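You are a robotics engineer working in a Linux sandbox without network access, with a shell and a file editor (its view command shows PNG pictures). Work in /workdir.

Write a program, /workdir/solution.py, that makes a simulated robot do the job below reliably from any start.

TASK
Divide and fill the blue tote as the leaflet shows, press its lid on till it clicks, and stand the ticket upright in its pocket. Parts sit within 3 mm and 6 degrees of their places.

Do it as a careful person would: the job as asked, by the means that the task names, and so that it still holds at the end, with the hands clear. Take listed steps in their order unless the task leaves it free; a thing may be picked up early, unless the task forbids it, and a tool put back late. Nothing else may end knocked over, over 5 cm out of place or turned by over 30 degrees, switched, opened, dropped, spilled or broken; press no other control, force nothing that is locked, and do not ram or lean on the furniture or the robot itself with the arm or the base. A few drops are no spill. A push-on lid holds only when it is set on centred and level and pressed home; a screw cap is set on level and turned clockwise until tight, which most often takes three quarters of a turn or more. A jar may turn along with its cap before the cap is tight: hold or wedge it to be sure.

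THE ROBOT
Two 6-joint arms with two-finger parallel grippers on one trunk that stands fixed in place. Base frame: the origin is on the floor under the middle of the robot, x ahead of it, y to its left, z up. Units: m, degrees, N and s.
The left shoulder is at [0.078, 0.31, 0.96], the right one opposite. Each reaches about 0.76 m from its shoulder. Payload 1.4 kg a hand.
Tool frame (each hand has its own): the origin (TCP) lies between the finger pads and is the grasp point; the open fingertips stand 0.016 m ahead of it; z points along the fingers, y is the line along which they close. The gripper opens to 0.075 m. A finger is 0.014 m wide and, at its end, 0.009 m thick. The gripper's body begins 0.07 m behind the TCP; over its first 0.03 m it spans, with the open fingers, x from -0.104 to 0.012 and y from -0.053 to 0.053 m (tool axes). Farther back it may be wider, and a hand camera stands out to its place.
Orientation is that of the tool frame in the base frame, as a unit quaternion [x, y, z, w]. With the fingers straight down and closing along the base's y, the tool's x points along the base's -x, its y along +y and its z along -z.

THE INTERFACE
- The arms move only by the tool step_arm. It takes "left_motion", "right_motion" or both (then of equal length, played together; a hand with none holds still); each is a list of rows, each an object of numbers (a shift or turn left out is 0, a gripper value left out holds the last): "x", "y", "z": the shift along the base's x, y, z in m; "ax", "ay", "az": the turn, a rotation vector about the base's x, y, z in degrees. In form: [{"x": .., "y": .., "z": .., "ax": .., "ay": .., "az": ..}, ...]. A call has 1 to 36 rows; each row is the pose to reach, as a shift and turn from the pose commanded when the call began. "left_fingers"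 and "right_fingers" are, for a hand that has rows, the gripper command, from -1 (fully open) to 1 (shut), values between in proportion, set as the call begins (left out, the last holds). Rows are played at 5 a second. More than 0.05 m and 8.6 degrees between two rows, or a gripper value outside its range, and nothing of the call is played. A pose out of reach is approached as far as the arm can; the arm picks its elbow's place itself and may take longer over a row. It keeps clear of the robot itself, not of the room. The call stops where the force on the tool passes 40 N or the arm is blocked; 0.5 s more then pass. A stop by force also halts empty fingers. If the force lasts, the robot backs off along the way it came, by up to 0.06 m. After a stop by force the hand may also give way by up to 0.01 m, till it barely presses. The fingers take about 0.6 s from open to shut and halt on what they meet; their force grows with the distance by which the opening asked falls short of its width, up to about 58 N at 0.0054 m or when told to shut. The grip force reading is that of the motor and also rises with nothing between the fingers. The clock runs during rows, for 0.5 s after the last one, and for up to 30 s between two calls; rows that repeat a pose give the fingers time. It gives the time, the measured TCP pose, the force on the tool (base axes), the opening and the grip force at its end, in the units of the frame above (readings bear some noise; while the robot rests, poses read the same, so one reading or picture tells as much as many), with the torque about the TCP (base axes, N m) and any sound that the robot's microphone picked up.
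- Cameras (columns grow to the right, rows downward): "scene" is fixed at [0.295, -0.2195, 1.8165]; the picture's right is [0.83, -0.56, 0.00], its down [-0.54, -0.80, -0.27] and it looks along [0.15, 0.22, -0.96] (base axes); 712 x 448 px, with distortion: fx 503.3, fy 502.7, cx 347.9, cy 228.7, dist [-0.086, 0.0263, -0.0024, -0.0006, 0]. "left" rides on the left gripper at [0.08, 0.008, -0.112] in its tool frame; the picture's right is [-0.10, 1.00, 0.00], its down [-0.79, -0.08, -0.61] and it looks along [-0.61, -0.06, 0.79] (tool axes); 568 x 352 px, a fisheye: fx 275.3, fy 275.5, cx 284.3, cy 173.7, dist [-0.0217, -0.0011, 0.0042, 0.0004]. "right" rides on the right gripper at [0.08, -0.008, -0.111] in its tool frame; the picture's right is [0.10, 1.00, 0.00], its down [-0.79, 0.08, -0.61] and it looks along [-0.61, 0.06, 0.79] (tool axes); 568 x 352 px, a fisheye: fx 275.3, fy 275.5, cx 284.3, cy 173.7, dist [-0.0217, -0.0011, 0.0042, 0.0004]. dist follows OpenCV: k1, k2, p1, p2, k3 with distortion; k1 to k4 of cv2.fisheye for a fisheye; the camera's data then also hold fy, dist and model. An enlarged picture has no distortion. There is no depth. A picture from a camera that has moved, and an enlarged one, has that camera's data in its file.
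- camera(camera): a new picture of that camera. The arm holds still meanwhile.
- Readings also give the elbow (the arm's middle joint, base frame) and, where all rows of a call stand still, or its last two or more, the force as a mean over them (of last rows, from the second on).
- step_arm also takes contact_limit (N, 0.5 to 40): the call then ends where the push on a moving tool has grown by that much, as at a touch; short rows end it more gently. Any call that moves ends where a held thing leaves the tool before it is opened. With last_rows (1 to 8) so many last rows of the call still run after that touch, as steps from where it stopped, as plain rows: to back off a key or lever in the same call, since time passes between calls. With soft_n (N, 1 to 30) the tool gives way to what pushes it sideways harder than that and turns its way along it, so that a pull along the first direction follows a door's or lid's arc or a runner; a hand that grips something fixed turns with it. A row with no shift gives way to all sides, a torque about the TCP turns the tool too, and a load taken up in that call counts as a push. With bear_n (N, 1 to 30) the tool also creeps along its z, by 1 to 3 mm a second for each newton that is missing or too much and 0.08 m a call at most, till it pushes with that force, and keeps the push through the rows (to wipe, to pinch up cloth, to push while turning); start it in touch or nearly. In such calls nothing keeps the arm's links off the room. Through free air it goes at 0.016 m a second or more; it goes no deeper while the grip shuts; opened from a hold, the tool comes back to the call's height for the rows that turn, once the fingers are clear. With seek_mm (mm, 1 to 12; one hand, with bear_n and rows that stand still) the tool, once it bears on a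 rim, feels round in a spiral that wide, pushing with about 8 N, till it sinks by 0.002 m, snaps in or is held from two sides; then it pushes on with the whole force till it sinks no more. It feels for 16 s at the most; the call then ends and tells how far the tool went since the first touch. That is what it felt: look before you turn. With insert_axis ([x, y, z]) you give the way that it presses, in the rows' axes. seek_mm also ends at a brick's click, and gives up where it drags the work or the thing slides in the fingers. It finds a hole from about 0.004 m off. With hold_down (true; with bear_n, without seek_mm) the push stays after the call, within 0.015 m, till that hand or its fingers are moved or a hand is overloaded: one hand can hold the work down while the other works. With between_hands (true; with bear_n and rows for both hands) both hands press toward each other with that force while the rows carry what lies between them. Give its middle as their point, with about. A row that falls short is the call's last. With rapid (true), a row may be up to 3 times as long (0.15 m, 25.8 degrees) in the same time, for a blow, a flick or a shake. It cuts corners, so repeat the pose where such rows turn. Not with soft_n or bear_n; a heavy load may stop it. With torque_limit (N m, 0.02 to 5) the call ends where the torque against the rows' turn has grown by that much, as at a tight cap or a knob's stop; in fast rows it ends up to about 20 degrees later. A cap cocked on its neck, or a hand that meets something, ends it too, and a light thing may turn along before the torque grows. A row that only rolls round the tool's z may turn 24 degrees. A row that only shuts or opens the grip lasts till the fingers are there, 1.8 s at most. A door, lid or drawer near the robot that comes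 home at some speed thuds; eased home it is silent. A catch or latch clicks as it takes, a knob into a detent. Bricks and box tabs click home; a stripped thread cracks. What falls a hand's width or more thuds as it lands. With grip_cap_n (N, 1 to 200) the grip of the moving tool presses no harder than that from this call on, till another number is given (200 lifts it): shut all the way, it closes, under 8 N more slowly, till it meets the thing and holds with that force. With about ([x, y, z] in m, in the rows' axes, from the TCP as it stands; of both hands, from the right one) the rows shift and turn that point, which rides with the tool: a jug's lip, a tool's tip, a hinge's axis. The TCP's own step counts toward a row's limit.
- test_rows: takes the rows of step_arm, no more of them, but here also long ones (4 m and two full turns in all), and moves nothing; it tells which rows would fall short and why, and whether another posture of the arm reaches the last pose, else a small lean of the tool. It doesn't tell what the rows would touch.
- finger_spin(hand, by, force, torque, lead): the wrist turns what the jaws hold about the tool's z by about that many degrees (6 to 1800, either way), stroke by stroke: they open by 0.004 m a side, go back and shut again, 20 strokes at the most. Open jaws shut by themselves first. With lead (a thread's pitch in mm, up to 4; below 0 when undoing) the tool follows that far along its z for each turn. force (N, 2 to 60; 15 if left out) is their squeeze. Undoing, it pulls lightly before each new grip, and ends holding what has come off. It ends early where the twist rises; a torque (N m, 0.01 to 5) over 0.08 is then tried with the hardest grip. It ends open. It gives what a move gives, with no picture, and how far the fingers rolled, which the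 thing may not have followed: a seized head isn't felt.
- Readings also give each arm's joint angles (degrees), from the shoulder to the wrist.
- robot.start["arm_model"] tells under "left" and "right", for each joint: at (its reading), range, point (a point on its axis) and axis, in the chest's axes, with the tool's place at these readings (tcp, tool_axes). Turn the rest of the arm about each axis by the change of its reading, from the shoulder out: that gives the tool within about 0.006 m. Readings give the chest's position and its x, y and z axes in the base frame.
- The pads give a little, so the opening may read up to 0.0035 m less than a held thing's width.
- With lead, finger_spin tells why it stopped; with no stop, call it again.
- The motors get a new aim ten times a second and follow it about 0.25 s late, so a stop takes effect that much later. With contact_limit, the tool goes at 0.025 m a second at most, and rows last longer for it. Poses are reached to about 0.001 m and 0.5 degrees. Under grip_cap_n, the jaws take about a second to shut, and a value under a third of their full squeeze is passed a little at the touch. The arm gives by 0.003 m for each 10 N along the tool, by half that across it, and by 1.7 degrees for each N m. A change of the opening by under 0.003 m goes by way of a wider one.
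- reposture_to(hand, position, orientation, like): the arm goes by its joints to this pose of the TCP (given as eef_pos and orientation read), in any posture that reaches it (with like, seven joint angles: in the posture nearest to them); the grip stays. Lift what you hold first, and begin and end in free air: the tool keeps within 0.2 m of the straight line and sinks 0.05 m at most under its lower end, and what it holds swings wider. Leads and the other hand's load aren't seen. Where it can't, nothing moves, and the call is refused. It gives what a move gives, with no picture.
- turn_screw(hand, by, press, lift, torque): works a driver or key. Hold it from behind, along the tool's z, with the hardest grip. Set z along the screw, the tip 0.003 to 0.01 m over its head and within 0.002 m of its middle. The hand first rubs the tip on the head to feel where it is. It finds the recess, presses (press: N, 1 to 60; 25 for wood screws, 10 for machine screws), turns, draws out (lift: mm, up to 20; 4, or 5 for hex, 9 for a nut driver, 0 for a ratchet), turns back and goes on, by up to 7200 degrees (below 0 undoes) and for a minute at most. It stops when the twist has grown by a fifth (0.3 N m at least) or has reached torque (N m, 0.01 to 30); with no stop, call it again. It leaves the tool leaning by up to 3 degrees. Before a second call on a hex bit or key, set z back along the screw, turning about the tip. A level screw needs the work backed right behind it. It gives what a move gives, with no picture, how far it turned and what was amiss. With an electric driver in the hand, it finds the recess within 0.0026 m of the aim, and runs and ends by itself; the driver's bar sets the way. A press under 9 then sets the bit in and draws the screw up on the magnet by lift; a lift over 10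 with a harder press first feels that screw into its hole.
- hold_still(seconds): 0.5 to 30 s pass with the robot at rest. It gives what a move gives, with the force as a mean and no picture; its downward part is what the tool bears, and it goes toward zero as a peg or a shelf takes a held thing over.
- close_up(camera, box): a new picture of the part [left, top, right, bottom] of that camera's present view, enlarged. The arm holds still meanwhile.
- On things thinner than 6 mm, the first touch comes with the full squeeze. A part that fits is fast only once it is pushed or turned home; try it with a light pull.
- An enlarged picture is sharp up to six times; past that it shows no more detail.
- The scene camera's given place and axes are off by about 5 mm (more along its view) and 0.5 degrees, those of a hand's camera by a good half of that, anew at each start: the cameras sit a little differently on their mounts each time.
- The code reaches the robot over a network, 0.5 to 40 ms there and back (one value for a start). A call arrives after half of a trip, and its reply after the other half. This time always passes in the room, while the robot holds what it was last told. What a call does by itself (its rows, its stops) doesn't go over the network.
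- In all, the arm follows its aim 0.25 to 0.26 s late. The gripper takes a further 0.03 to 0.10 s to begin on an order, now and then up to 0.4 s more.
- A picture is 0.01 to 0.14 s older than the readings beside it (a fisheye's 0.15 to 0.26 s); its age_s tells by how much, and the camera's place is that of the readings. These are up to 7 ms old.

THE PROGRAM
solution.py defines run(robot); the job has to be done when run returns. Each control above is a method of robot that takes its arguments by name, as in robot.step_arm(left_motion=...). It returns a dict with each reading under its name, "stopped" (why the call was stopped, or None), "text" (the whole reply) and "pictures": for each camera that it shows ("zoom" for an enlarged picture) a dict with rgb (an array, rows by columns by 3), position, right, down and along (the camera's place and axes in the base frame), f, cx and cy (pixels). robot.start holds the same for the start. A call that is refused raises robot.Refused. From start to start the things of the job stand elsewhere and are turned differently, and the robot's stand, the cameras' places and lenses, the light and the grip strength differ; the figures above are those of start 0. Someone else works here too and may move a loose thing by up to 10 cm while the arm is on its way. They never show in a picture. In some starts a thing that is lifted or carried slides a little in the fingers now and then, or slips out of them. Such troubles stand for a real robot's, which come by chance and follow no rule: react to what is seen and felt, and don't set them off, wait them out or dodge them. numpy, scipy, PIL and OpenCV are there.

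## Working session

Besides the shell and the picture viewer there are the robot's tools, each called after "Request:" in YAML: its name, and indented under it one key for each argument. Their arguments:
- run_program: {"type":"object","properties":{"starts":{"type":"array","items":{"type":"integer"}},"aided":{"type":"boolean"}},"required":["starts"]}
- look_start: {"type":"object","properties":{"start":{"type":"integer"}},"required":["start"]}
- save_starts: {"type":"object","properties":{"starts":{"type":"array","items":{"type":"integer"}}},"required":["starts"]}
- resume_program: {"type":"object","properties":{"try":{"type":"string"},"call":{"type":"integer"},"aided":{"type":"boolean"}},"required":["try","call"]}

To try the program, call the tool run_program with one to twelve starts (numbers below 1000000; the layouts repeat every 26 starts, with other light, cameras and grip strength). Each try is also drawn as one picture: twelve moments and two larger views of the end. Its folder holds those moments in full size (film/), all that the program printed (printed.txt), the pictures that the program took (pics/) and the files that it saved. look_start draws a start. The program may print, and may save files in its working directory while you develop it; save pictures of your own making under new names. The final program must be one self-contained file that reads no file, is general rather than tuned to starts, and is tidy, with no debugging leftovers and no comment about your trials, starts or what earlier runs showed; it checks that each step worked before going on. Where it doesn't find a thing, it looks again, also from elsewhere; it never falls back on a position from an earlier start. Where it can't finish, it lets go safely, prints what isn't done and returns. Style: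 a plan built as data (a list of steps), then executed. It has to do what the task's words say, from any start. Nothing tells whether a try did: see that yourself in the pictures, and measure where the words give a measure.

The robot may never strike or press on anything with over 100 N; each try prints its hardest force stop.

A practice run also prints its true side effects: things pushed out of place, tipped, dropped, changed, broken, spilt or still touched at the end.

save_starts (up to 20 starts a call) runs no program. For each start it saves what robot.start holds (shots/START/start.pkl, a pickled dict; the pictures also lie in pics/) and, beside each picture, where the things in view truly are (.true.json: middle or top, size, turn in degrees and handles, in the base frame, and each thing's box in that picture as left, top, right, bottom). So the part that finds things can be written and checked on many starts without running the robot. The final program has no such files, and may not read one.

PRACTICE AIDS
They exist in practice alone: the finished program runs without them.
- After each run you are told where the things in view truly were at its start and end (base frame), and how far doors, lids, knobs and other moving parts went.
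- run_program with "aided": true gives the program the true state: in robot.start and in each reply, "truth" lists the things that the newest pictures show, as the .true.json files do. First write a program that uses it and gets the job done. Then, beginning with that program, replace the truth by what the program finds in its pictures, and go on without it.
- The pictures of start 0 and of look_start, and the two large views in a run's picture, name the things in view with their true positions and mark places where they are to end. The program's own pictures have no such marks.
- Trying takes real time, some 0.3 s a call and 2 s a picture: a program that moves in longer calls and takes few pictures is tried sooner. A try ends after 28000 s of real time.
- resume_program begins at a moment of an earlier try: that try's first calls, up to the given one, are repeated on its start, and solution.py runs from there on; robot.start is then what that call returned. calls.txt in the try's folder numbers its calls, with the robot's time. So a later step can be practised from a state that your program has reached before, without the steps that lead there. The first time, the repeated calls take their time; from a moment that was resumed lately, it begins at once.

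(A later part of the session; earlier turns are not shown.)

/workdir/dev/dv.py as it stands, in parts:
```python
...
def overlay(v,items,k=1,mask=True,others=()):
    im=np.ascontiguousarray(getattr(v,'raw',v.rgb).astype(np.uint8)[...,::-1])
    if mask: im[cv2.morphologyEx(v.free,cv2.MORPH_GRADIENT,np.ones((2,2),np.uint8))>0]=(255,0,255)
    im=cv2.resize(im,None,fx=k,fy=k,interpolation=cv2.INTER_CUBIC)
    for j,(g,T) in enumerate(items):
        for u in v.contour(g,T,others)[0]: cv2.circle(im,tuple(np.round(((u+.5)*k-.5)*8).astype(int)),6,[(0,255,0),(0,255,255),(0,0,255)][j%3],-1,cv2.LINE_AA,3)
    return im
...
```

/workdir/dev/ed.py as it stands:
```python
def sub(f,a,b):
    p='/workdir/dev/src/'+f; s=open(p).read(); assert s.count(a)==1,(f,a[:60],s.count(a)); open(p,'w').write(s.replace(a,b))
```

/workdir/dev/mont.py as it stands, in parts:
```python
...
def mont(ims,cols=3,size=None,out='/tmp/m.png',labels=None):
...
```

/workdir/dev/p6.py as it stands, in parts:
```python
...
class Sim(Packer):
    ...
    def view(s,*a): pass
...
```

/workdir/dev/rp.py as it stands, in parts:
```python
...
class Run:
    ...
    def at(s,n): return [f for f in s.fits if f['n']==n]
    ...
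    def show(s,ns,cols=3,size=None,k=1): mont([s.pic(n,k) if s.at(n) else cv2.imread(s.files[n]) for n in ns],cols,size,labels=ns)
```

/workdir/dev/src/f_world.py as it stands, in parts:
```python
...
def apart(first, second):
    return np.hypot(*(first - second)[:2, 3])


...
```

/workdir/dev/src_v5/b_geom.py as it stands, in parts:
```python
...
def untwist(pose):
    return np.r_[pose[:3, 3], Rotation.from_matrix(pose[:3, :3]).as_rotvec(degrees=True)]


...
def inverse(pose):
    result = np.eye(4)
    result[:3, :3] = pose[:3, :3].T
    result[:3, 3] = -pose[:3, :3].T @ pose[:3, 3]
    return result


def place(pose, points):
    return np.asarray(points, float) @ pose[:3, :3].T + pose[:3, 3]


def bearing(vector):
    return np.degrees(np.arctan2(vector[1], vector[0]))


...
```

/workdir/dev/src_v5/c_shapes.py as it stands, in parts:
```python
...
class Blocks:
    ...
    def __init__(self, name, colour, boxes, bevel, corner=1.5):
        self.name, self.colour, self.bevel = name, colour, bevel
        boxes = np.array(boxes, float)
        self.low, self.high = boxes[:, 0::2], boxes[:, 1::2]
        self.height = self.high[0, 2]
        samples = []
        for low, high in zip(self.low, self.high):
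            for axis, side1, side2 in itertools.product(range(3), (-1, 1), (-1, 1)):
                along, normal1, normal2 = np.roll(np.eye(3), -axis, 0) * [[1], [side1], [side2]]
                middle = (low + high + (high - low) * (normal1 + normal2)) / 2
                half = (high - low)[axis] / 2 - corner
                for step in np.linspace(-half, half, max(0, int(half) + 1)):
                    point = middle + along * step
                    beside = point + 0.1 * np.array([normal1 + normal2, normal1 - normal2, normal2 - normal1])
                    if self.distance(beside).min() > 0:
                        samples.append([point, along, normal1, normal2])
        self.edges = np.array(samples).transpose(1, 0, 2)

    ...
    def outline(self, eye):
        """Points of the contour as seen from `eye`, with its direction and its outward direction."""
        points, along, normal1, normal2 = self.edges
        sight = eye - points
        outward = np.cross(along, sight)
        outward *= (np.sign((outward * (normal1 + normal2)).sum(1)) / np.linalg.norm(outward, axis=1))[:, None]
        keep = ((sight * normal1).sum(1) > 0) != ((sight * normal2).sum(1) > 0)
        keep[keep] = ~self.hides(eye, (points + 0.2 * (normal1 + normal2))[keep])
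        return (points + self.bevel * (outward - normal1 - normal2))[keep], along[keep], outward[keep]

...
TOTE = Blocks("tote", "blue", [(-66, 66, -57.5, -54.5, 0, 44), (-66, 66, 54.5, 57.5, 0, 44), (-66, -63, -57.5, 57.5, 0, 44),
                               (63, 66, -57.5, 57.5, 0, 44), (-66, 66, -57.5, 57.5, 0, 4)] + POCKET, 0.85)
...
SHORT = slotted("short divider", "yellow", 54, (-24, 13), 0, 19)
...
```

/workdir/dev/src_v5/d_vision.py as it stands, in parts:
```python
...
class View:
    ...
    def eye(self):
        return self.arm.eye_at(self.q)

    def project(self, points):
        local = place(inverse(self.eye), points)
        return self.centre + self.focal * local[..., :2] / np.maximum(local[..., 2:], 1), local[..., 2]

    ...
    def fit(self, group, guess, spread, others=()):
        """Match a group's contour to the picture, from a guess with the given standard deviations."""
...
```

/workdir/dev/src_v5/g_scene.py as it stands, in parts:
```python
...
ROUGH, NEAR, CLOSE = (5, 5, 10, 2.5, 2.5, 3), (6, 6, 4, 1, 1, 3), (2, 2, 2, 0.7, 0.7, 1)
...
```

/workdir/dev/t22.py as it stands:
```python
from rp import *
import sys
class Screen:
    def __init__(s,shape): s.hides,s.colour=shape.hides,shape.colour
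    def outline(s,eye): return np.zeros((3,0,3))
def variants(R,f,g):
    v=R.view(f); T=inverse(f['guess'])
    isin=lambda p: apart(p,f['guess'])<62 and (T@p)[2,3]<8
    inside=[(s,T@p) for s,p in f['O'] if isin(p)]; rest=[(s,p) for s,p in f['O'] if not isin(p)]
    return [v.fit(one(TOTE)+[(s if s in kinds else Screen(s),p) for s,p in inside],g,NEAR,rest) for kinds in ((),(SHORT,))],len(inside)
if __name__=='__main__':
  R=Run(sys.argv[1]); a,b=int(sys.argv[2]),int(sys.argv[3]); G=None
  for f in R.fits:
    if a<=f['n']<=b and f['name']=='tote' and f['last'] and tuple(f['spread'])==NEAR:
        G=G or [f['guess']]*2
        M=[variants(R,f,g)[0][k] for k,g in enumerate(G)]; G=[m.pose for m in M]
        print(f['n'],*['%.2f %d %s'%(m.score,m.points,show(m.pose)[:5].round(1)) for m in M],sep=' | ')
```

View /tmp/m.png

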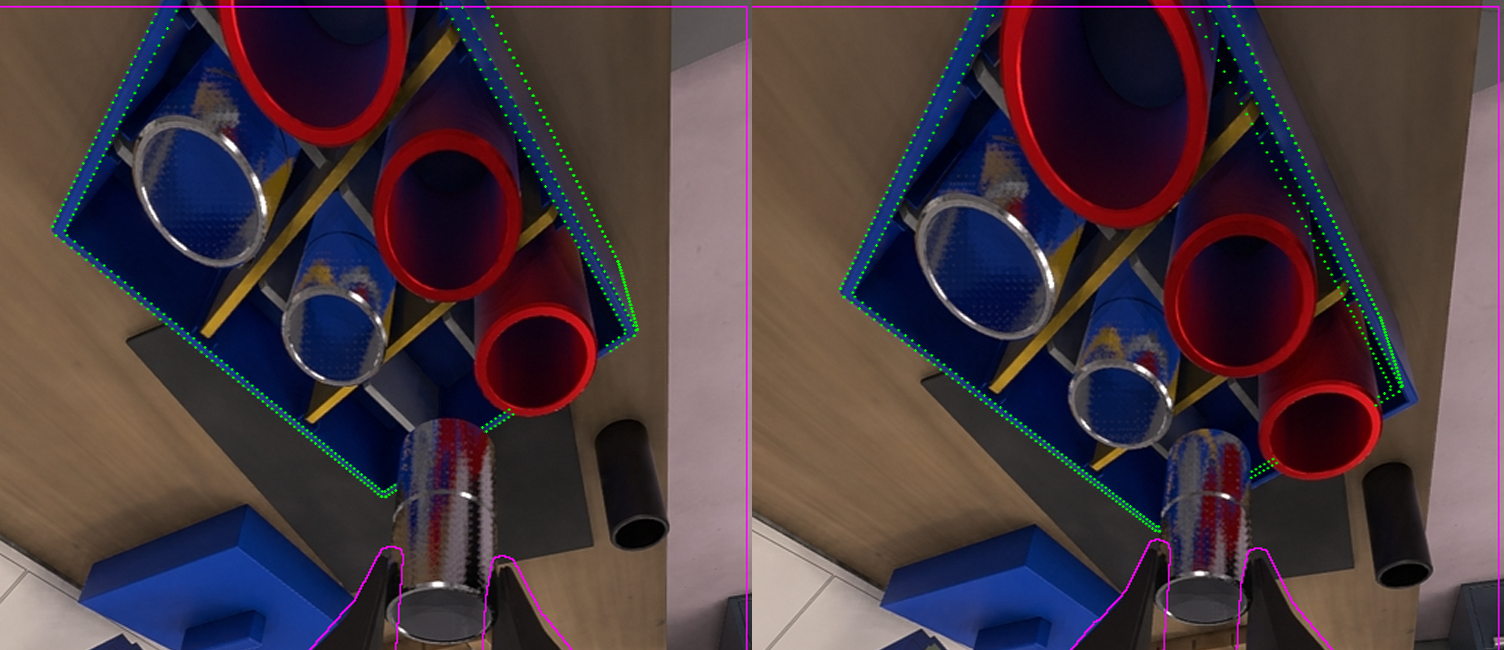

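```bash
cd /workdir/dev; python3 - <<'E'
from ed import sub
sub('c_shapes.py','''        keep = ((sight * normal1).sum(1) > 0) != ((sight * normal2).sum(1) > 0)
''','''        least = self.grazing * np.linalg.norm(sight, axis=1)
        keep = ((sight * normal1).sum(1) > least) != ((sight * normal2).sum(1) > least)
''')
sub('c_shapes.py','''        self.height = self.high[0, 2]
''','''        self.height = self.high[0, 2]
        self.grazing = 0.2 if colour == "blue" else 0  # the glossy faces mirror the table at a flatter angle
''')
E
cat > t24.py <<'E'
from t22 import *
def variant(R,f,g,gr,kinds):
    v=R.view(f); T=inverse(f['guess']); TOTE.grazing=gr
    isin=lambda p: apart(p,f['guess'])<62 and (T@p)[2,3]<8
    inside=[(s,T@p) for s,p in f['O'] if isin(p)]; rest=[(s,p) for s,p in f['O'] if not isin(p)]
    return v.fit(one(TOTE)+[(s if s in kinds else Screen(s),p) for s,p in inside],g,NEAR,rest)
V=[(0.12,()),(0.2,()),(0.2,(SHORT,))]
if __name__=='__main__':
  R=Run(sys.argv[1]); a,b=int(sys.argv[2]),int(sys.argv[3]); G=None
  for f in R.fits:
    if a<=f['n']<=b and f['name']=='tote' and f['last'] and tuple(f['spread'])==NEAR:
        G=G or [f['guess']]*3
        M=[variant(R,f,g,*k) for k,g in zip(V,G)]; G=[m.pose for m in M]
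        print(f['n'],*['%.2f %d %s'%(m.score,m.points,show(m.pose)[:5].round(1)) for m in M],sep=' | ')
E
python3 t24.py 032_start117 274 341
```

```text
274 | 0.68 503 [286.8 -21.9 744.4  -0.2  -2. ] | 0.68 503 [286.8 -21.9 744.4  -0.2  -2. ] | 0.64 715 [286.9 -21.8 744.2  -0.2  -2.2]
283 | 0.92 242 [291.2 -21.9 745.2  -0.9  -2.3] | 0.92 242 [291.2 -21.9 745.2  -0.9  -2.3] | 0.74 481 [291.2 -21.9 745.   -0.9  -2.5]
285 | 0.87 255 [290.4 -22.2 745.1  -0.9  -2.4] | 0.87 255 [290.4 -22.2 745.1  -0.9  -2.4] | 0.70 484 [290.5 -22.2 745.   -0.9  -2.6]
287 | 0.89 267 [290.5 -22.3 745.1  -0.9  -2.4] | 0.89 267 [290.5 -22.3 745.1  -0.9  -2.4] | 0.73 479 [290.6 -22.2 744.8  -1.   -2.5]
289 | 0.90 258 [290.5 -22.4 744.9  -0.9  -2.4] | 0.90 258 [290.5 -22.4 744.9  -0.9  -2.4] | 0.73 468 [290.6 -22.3 744.7  -1.   -2.5]
291 | 0.90 264 [290.6 -21.9 745.4  -1.   -2.4] | 0.90 264 [290.6 -21.9 745.4  -1.   -2.4] | 0.73 480 [290.7 -21.8 745.2  -1.1  -2.6]
293 | 0.91 263 [291.  -22.4 745.3  -1.   -2.4] | 0.91 263 [291.  -22.4 745.3  -1.   -2.4] | 0.74 462 [291.1 -22.4 745.1  -1.   -2.5]
295 | 0.88 257 [290.9 -22.6 745.1  -0.9  -2.4] | 0.88 257 [290.9 -22.6 745.1  -0.9  -2.4] | 0.72 471 [291.  -22.6 745.   -1.   -2.5]
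297 | 0.90 262 [290.3 -22.3 744.9  -0.9  -2.3] | 0.90 262 [290.3 -22.3 744.9  -0.9  -2.3] | 0.75 459 [290.5 -22.3 744.6  -1.   -2.5]
311 | 0.90 275 [291.  -22.5 745.8  -1.   -2.2] | 0.90 275 [291.  -22.5 745.8  -1.   -2.2] | 0.75 484 [291.  -22.5 745.8  -1.   -2.2]
313 | 0.90 237 [290.3 -22.  745.   -0.9  -2.3] | 0.85 254 [290.3 -22.  745.   -0.8  -2.3] | 0.70 488 [290.4 -22.  745.   -0.9  -2.4]
315 | 0.93 217 [289.7 -22.8 744.7  -0.9  -2.3] | 0.85 275 [289.7 -22.8 744.7  -0.9  -2.3] | 0.75 466 [289.6 -22.8 744.7  -0.8  -2.3]
317 | 0.92 248 [290.3 -22.3 745.1  -1.   -2.4] | 0.84 273 [290.4 -22.3 745.1  -1.   -2.4] | 0.72 468 [290.3 -22.4 745.1  -0.9  -2.4]
319 | 0.94 197 [290.5 -22.2 745.4  -1.1  -2.4] | 0.86 278 [290.5 -22.2 745.5  -1.1  -2.4] | 0.76 463 [290.4 -22.3 745.6  -1.   -2.4]
321 | 0.90 257 [290.  -22.6 744.9  -1.   -2.3] | 0.85 273 [290.  -22.6 744.9  -1.   -2.3] | 0.74 460 [289.9 -22.7 745.   -0.9  -2.3]
323 | 0.93 195 [290.1 -23.  744.7  -1.   -2.3] | 0.86 273 [290.1 -23.  744.7  -1.   -2.3] | 0.75 456 [290.  -23.  744.8  -0.9  -2.3]
325 | 0.89 259 [290.2 -22.3 745.1  -1.   -2.3] | 0.85 273 [290.2 -22.3 745.1  -1.   -2.3] | 0.74 457 [290.2 -22.3 745.2  -1.   -2.3]
327 | 0.93 196 [290.5 -22.9 744.7  -1.   -2.3] | 0.86 277 [290.5 -22.9 744.7  -1.   -2.3] | 0.75 461 [290.4 -22.9 744.8  -0.9  -2.3]
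330 | 0.86 258 [290.6 -22.4 745.2  -0.9  -2.3] | 0.86 258 [290.6 -22.4 745.2  -0.9  -2.3] | 0.71 485 [290.6 -22.4 745.2  -0.9  -2.3]
332 | 0.94 214 [290.2 -22.6 744.8  -1.   -2.3] | 0.86 279 [290.2 -22.6 744.8  -1.   -2.3] | 0.74 474 [290.1 -22.6 744.9  -0.9  -2.3]
334 | 0.91 251 [290.3 -22.1 745.4  -1.1  -2.4] | 0.83 274 [290.3 -22.1 745.5  -1.   -2.4] | 0.71 474 [290.3 -22.1 745.5  -1.   -2.4]
336 | 0.93 253 [290.1 -21.7 745.5  -1.1  -2.4] | 0.86 278 [290.1 -21.8 745.5  -1.1  -2.4] | 0.72 481 [290.1 -21.8 745.6  -1.   -2.4]
341 | 0.64 273 [290.  -22.3 745.1  -0.7  -2.2] | 0.83 198 [290.  -22.3 745.1  -0.7  -2.2] | 0.72 458 [290.  -22.3 745.1  -0.7  -2.3]
```

```bash
cd /workdir/dev; cat > t25.py <<'E'
from rp import *
import collections
for d in sorted(glob.glob('/workdir/runs/032_*')):
    R=Run(d.split('/')[-1]); S=collections.defaultdict(list)
    for f in R.fits[::2]:
        if f['name'] in('tote','closed tote','lid') and f['last'] and f['score']>.45:
            v=R.view(f); m=v.fit(f['G'],f['guess'],f['spread'],f['O']); e=untwist(inverse(f['pose'])@m.pose)
            dd=np.linalg.norm(place(f['pose'],[0,0,40])-place(m.pose,[0,0,40])); S[f['name']].append((f['score'],m.score,dd,m.points))
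            if (dd>1.2 or m.score<f['score']-.1) and not(d.endswith('117') and f['n']>280): print('  ',f['n'],f['name'],'%.2f %d -> %.2f %d'%(f['score'],f['points'],m.score,m.points),e.round(1))
    print(d[-3:],{k:(len(v),np.mean(v,0)[:2].round(2).tolist(),np.min(v,0)[[0,1,3]].round(2).tolist(),np.median(v,0)[2].round(2)) for k,v in S.items()},flush=True)
E
timeout 560 python3 t25.py
```

```text
   212 tote 1.00 163 -> 0.89 215 [ 0.  -0.   0.  -0.1 -0.   0. ]
   416 tote 0.98 178 -> 0.78 237 [ 0.   0.1  0.   0.1  0.  -0. ]
   418 tote 0.98 200 -> 0.81 229 [ 0.   0.1 -0.   0.1  0.  -0. ]
105 {'tote': (59, [0.93, 0.91], [0.63, 0.59, 197.0], np.float64(0.02)), 'lid': (25, [0.9, 0.9], [0.82, 0.82, 242.0], np.float64(0.0))}
   37 tote 0.99 445 -> 0.87 349 [-0.1  0.1  0.2  0.   0.1 -0. ]
106 {'tote': (28, [0.87, 0.81], [0.61, 0.61, 249.0], np.float64(0.04))}
   37 tote 1.00 425 -> 0.88 345 [ 0.1  0.   0.1  0.  -0.   0. ]
   352 tote 0.96 306 -> 0.82 272 [ 0.   0.1  0.   0.1 -0.  -0. ]
   448 tote 0.96 422 -> 0.68 256 [ 3.1  0.2  0.5  0.1  0.5 -0.1]
108 {'tote': (44, [0.9, 0.87], [0.51, 0.6, 149.0], np.float64(0.04)), 'lid': (9, [0.92, 0.9], [0.86, 0.8, 136.0], np.float64(0.0)), 'closed tote': (2, [0.8, 0.75], [0.75, 0.74, 250.0], np.float64(0.14))}
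   39 tote 0.82 553 -> 0.64 346 [ 0.9  0.3  0.7  0.2  0.4 -0.1]
   351 tote 0.90 247 -> 0.78 237 [ 0.   0.   0.   0.1  0.  -0. ]
   391 tote 0.90 251 -> 0.72 182 [ 0.1  0.4  0.2  0.  -0.4  0.1]
   409 tote 0.92 100 -> 0.79 141 [ 0.1  0.   0.  -0.   0.   0. ]
   411 tote 0.90 143 -> 0.79 174 [ 0.1 -0.1 -0.1 -0.1 -0.   0. ]
   413 tote 0.97 129 -> 0.86 153 [ 0. -0. -0. -0. -0.  0.]
   482 closed tote 0.48 488 -> 0.52 384 [-0.2 -2.1 -0.3  0.1 -0.1 -0.1]
109 {'tote': (29, [0.8, 0.77], [0.64, 0.64, 141.0], np.float64(0.04)), 'lid': (4, [0.88, 0.87], [0.85, 0.81, 158.0], np.float64(0.0)), 'closed tote': (3, [0.69, 0.7], [0.48, 0.52, 246.0], np.float64(0.0))}
   33 tote 0.61 533 -> 0.57 425 [ 2.4  2.8  8.2  0.9  1.  -0.2]
   35 tote 0.85 491 -> 0.71 319 [ 0.5  0.7  0.5  0.7  0.8 -0.2]
   403 tote 0.82 232 -> 0.83 166 [ 0.2  1.3  1.6  1.6  0.4 -0.2]
111 {'tote': (26, [0.84, 0.82], [0.55, 0.46, 166.0], np.float64(0.2)), 'lid': (58, [0.92, 0.92], [0.88, 0.88, 272.0], np.float64(0.0))}
   35 tote 0.94 492 -> 0.83 316 [ 0.1  0.3  0.3  0.2 -0.1  0. ]
   50 tote 0.71 437 -> 0.96 321 [-4.2  4.8  6.4 -0.1  0.1 -0. ]
   54 tote 0.63 446 -> 0.91 352 [-4.7  5.7  5.8 -0.3  0.6 -0.2]
   200 tote 0.92 178 -> 0.77 227 [-0.2 -0.1 -0.1 -0.1 -0.2  0.1]
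117 {'tote': (29, [0.81, 0.82], [0.45, 0.43, 227.0], np.float64(2.63))}
   33 tote 0.45 546 -> 0.52 525 [-15.2  -3.6 -17.1   1.4   1.   -0.2]
   51 tote 0.81 556 -> 0.66 431 [-0.6 -0.2  0.8 -0.1  0.7  0.1]
   467 closed tote 0.76 541 -> 0.66 383 [-0.5 -0.5  0.6 -0.1  0.4  0.2]
123 {'tote': (40, [0.84, 0.83], [0.45, 0.52, 183.0], np.float64(0.05)), 'lid': (7, [0.89, 0.87], [0.81, 0.73, 255.0], np.float64(0.0)), 'closed tote': (4, [0.82, 0.77], [0.76, 0.66, 250.0], np.float64(0.03))}
   39 tote 0.99 549 -> 0.72 340 [-0.3  0.6  0.6 -0.7  0.3 -0.2]
   147 tote 0.92 441 -> 0.77 375 [ 0.1 -0.  -0.1 -0.1 -0.4 -0.1]
   149 tote 0.91 569 -> 0.60 448 [-0.2 -0.1  0.1 -0.1 -0.5 -0.1]
   151 tote 0.89 495 -> 0.77 438 [ 0.2 -0.  -0.2 -0.1 -0.4 -0.1]
   153 tote 0.90 559 -> 0.72 442 [ 0.2 -0.  -0.2 -0.  -0.4 -0.1]
128 {'tote': (21, [0.87, 0.8], [0.75, 0.6, 126.0], np.float64(0.03)), 'lid': (1, [0.81, 0.81], [0.81, 0.81, 126.0], np.float64(0.0))}
```

```bash
cd /workdir/dev; awk -F'[# ]' '$2>=462' ../runs/032_start109/notes.txt | grep -v miss | cut -c1-190; echo; awk -F'[# ]' '$2>=476' ../runs/032_start108/notes.txt | grep -v miss | cut -c1-190;  python3 - <<'E'
from rp import *
R=Run('032_start109'); ns=[n for n in R.files if 455<=n]; print(ns); R.show(ns[-6:],3,600)
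E
```

```text
#462 down [-0.1  0.3  0.6 -0.4 -0.1 -0.1]
#463 width 62.7
#467 hover tote [ 4.7 -1.5 -1.2 -2.1 -0.9 -0.2]
#469 hover tote [-1.4 -2.7 -1.7 -0.9 -0.4 -0.1]
#471 hover tote [ 1.8  1.   1.4 -0.1 -0.4  0.1]
#473 hover tote [-0.5 -0.2  1.8  0.5 -0.1  0.1]
#473 go [   4.3    0.2   42.9  127.3 -126.7   -1.2]
#474 go (22, 17) [-23.7 -67.5  16.7  40.1 -66.5  21.6] [ 5.7 -4.3  1.1] [0.4, 0.3, 1.3]
#475 go (22, 17) [-26.8 -59.2  15.2  37.  -59.7  20.2] [ 5.4 -4.6 -0.2] [0.9, 1.5, 1.3]
#476 go (38, 15) [-39.  -59.6  10.5  24.7 -60.1  15.9] [ 5.3 -4.8 -0.2] [-3.9, 2.5, 0.3]
#477 go (34, 8, 1.5) [-35.5 -61.5   0.   28.2 -61.5   5.6] [ 4.3 -4.9  0.2] [5.8, -0.5, 0.8]
#478 go True [-35.6 -62.3  -1.1  28.1 -62.2   4.5]
#482 PLACED ticket False [ 0.  0.  0.  0. -0.  0.]
#484 PLACED ticket False [ 0.  0.  0. -0. -0. -0.]
#486 PLACED ticket False [ 0.  0.  0.  0.  0. -0.]
#486 trouble the ticket isn't seen upright in its pocket
#488 PLACED ticket True [ 0.5  3.1 -0.6  1.6  1.   0.2]

#477 hover lid [ 3.7 -1.5  1.6  0.1  0.1 -0.1]
#479 hover lid [-1.4 -1.  -0.6  0.2 -0.3  0. ]
#481 hover lid [-0.4 -0.3  0.4 -0.   0.1 -0.1]
#483 press 30 [-1.  -1.3 -2.4] [1.1, 1.1, 12.9]
#484 press 42 [-0.7 -0.7 -3.7] [-1.2, 0.7, 16.5]
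#485 press 54 [-1.5 -0.6 -4.7] [-0.5, -0.1, 22.1]
#487 TAKE ticket left 0 3.7
#489 hover rack [-2.4 -2.2  2.8  0.3 -0.3  0.1]
#491 hover rack [-0.7  0.3 -1.7 -0.3 -0.  -0.1]
#492 down [ 0.  -0.6 -0.1 -0.2  0.  -0.2]
#493 width 62.6
#497 hover tote [ 2.3 -2.9  0.3 -2.5 -1.6 -0.3]
#499 hover tote [ 0.6 -0.3 -0.4 -0.1  0.1  0.1]
#499 go [   3.8    0.3   44.3 -126.8  126.4   -0.6]
#500 go (22, 17) [-22.4 -66.8  17.1  41.4 -65.8  22.3] [ 6.4 -4.6  1.2] [-4.2, 0.7, 3.1]
#501 go (22, 17) [-24.1 -63.9  17.1  39.7 -63.6  22.4] [ 5.8 -4.7  0.5] [1.7, 2.3, 3.3]
#502 go (38, 15) [-32.9 -61.2  13.2  30.8 -61.7  19.8] [ 5.7 -5.9 -0.2] [-4.1, 2.5, 1.3]
#503 go (34, 8, 1.5) [-32.2 -62.1   6.7  31.5 -62.3  12.8] [ 5.1 -5.4  0. ] [3.6, 1.2, 2.8]
#504 go True [-31.4 -62.5   7.6  32.3 -62.6  13.8]
#508 PLACED ticket True [ 0.   0.   0.6  1.3  0.2 -0. ]
[459, 461, 467, 469, 471, 473, 478, 482, 484, 486, 488]
```

View /tmp/m.png

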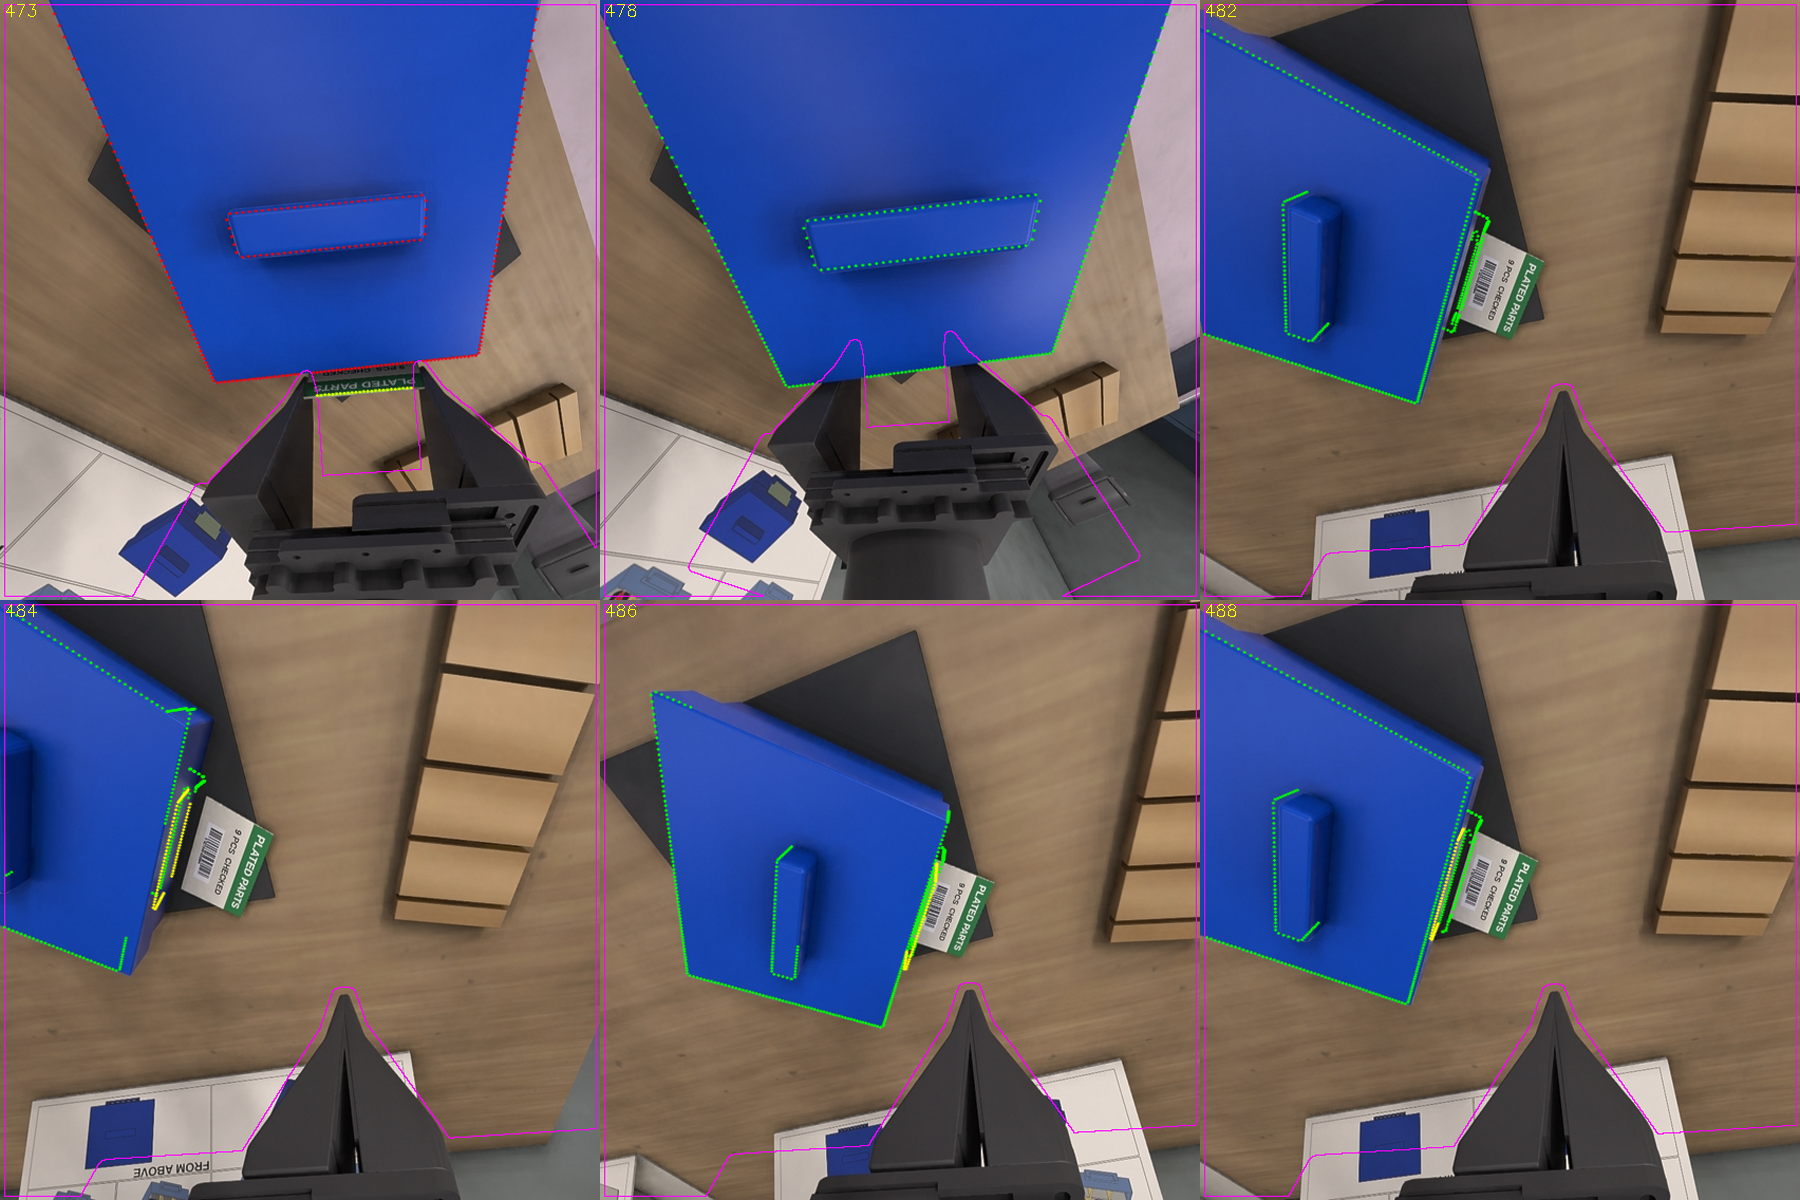

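```bash
cd /workdir/dev; python3 - <<'E'
from rp import *
R=Run('032_start109'); ims=[]; L=[]
for n in sorted({f['n'] for f in R.fits if f['n']<48}):
    F=[f for f in R.at(n) if f['name']=='tote' and f['score']>.55]
    if F:
        print(n,[('%.2f'%f['score'],f['points'],round(bearing(f['pose'][:,0]))) for f in F][-4:])
        f=max(F,key=lambda f:f['score']); v=R.view(f); u=v.project(f['pose'][:3,3]+[0,0,20])[0]; im=overlay(v,[(f['G'],f['pose'])],1,False)
        d=np.linalg.norm(v.eye[:3,3]-f['pose'][:3,3]); r=int(v.focal*105/d); im=cv2.getRectSubPix(im,(2*r,2*r),tuple(map(float,u))); ims.append(cv2.resize(im,(380,380))); L.append('%d %d'%(n,bearing(f['pose'][:,0])))
mont(ims,5,labels=L)
E
grep -E "YAW|chi" ../runs/032_start109/notes.txt
```

```text
3 [('0.93', 580, -87), ('0.88', 491, 93), ('0.93', 637, -87), ('0.57', 552, 93)]
4 [('0.79', 321, 3), ('0.86', 320, 3), ('0.58', 319, -177), ('0.76', 317, 3)]
6 [('0.64', 466, 80), ('0.87', 578, 93), ('0.96', 667, -87), ('0.57', 578, 93)]
7 [('0.67', 186, -9), ('0.87', 271, 3)]
10 [('0.90', 646, -90), ('0.84', 578, 90), ('0.90', 646, -90), ('0.58', 578, -179)]
13 [('0.80', 266, 91), ('0.83', 266, -89)]
18 [('0.88', 542, 90), ('0.91', 613, -90)]
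20 [('0.78', 515, 90), ('0.99', 402, -90), ('0.99', 402, -90)]
23 [('0.80', 449, 90), ('0.68', 558, -90), ('0.80', 449, 90), ('0.63', 558, -90)]
29 [('0.86', 444, 93), ('0.98', 457, -87)]
31 [('0.84', 560, 93), ('0.95', 639, -87)]
34 [('0.82', 535, 93), ('0.94', 453, -87), ('0.82', 535, 93)]
37 [('0.81', 497, 91)]
39 [('0.82', 553, 91)]
#34 chi [0.7 1.2 0.7 2.  1.1 2.2 0.9 0.9 1.4 1.7 0.9 2.8 1.  1.  1.  1.1 1.1 1.1 1.2] [array([-0. ,  0.6, -0.7,  0.4, -2. , -0.4]), array([-1.1,  0.4, -0.2,  2.5,  0.5, -2.9])]
#34 YAW 90.93036509351201 142.3549763247708
```

View /tmp/m.png

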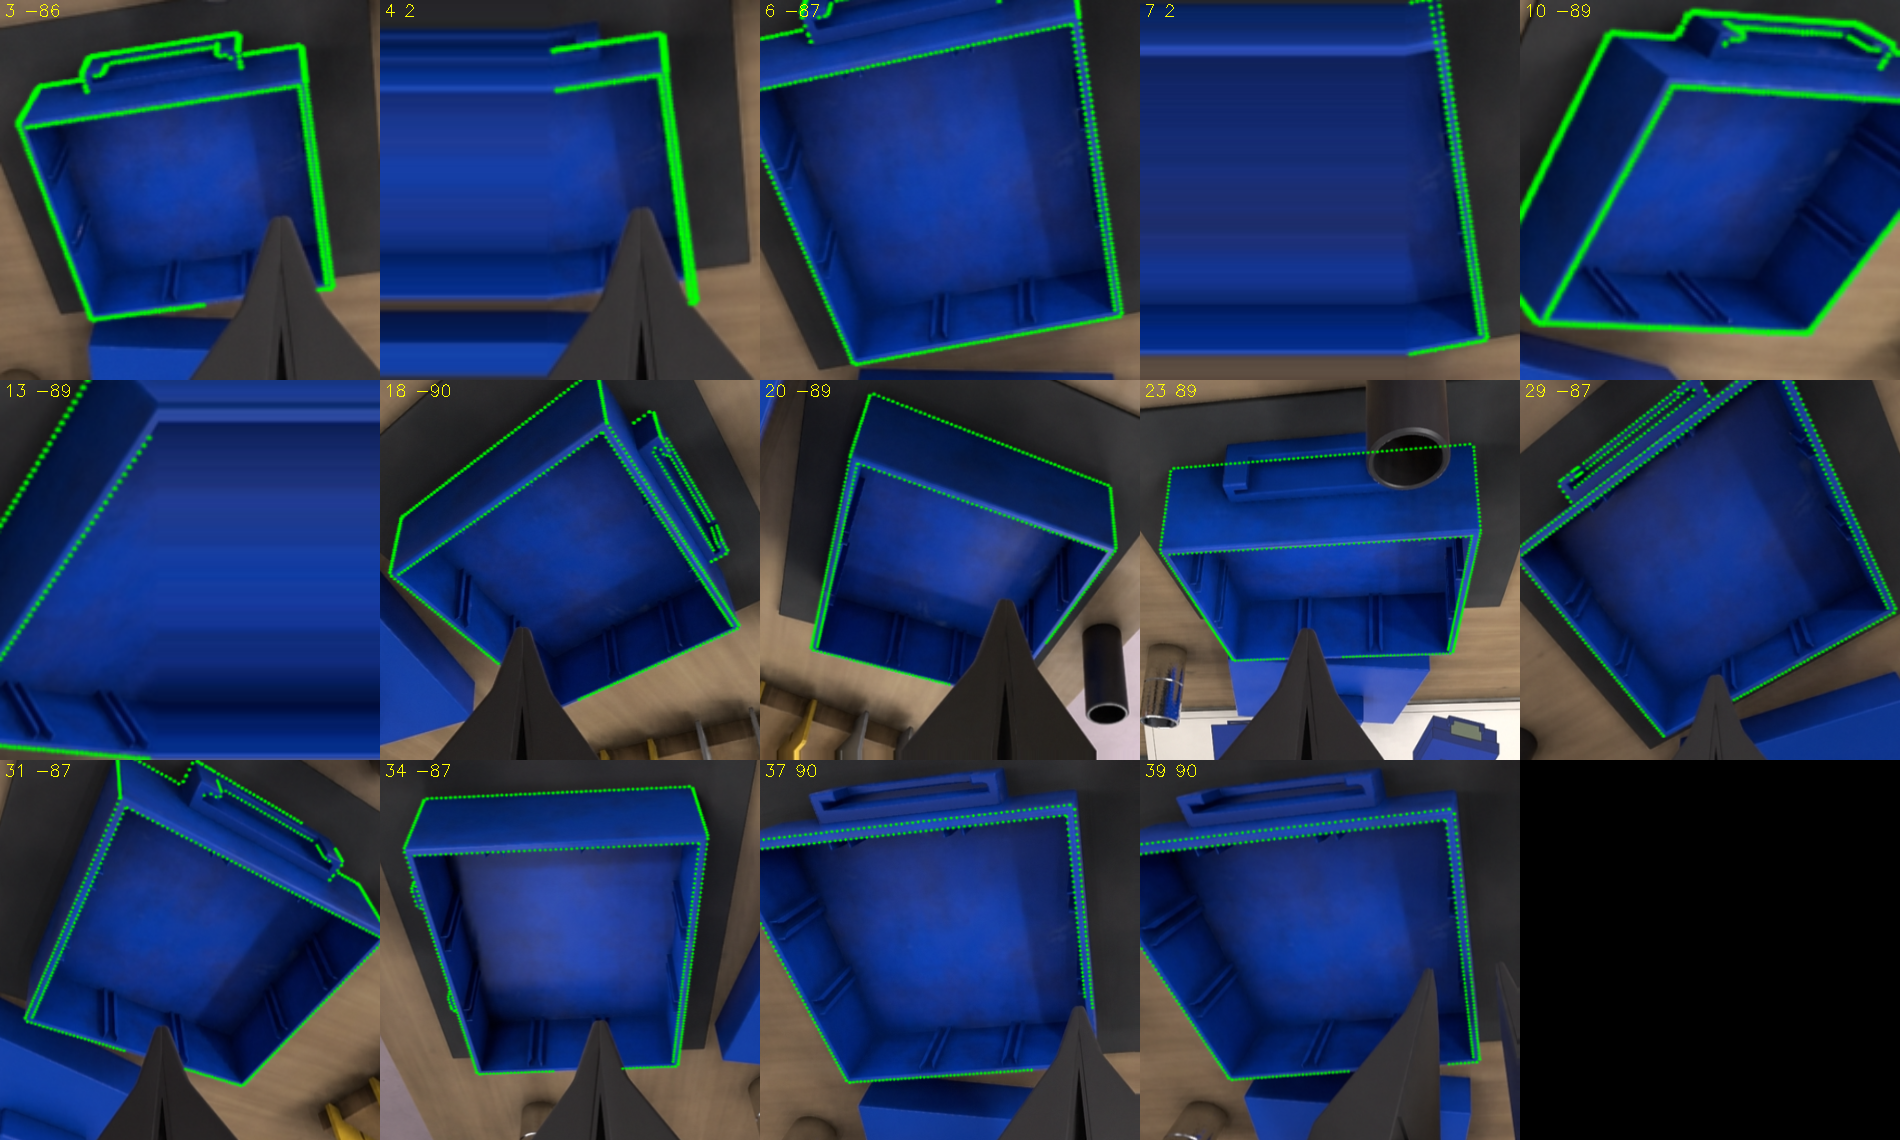

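```bash
cd /workdir/dev; cat > t26.py <<'E'
from rp import *
ims=[];L=[]
for run,n in (('108',448),('128',149),('111',403),('117',50),('109',391),('128',39)):
    R=Run('032_start'+run); f=[f for f in R.at(n) if f['name']=='tote'][-1]; v=R.view(f); out=[]
    for g in (0,.08,.12,.16,.2):
        TOTE.grazing=g; m=v.fit(f['G'],f['guess'],f['spread'],f['O']); out.append('%.2f %d %s'%(m.score,m.points,untwist(inverse(f['pose'])@m.pose)[:5].round(1)))
    e=place(inverse(f['pose']),v.eye[:3,3]); print(run,n,e.round(),*out,sep='\n    ')
    ims.append(overlay(v,[(f['G'],m.pose)],1,others=f['O'])[:480]); L.append(n)
mont(ims,3,640,labels=L)
E
python3 t26.py
```

```text
108
    448
    [ 82.  78. 193.]
    0.96 422 [0. 0. 0. 0. 0.]
    0.95 285 [0. 0. 0. 0. 0.]
    0.66 215 [3.1 1.2 1.9 1.  0.7]
    0.68 256 [3.1 0.2 0.5 0.1 0.5]
    0.68 256 [3.1 0.2 0.5 0.1 0.5]
128
    149
    [-69. -70. 186.]
    0.91 569 [0. 0. 0. 0. 0.]
    0.62 425 [-0.2 -0.1  0.2 -0.1 -0.5]
    0.59 449 [-0.2 -0.1  0.1 -0.1 -0.5]
    0.60 443 [-0.2 -0.1  0.1 -0.1 -0.5]
    0.60 448 [-0.2 -0.1  0.1 -0.1 -0.5]
111
    403
    [-15.  58. 212.]
    0.82 232 [0. 0. 0. 0. 0.]
    0.83 166 [0.2 1.3 1.6 1.6 0.4]
    0.83 166 [0.2 1.3 1.6 1.6 0.4]
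    0.83 166 [0.2 1.3 1.6 1.6 0.4]
    0.83 166 [0.2 1.3 1.6 1.6 0.4]
117
    50
    [-56.  80. 226.]
    0.71 437 [0. 0. 0. 0. 0.]
    0.66 479 [-0.  0.  0. -0. -0.]
    0.96 321 [-4.2  4.8  6.3 -0.1  0.1]
    0.96 321 [-4.2  4.8  6.4 -0.1  0.1]
    0.96 321 [-4.2  4.8  6.4 -0.1  0.1]
109
    391
    [ 20.  60. 206.]
    0.90 251 [0. 0. 0. 0. 0.]
    0.72 182 [ 0.1  0.4  0.2  0.  -0.4]
    0.72 182 [ 0.1  0.4  0.2  0.  -0.4]
    0.72 182 [ 0.1  0.4  0.2  0.  -0.4]
    0.72 182 [ 0.1  0.4  0.2  0.  -0.4]
128
    39
    [-88.  63. 188.]
    0.99 549 [0. 0. 0. 0. 0.]
    0.82 483 [-0.   0.2  0.2 -1.1  0. ]
    0.60 326 [-3.1  1.7  2.1  0.5 -0.2]
    0.72 340 [-0.3  0.6  0.6 -0.7  0.3]
    0.72 340 [-0.3  0.6  0.6 -0.7  0.3]
```

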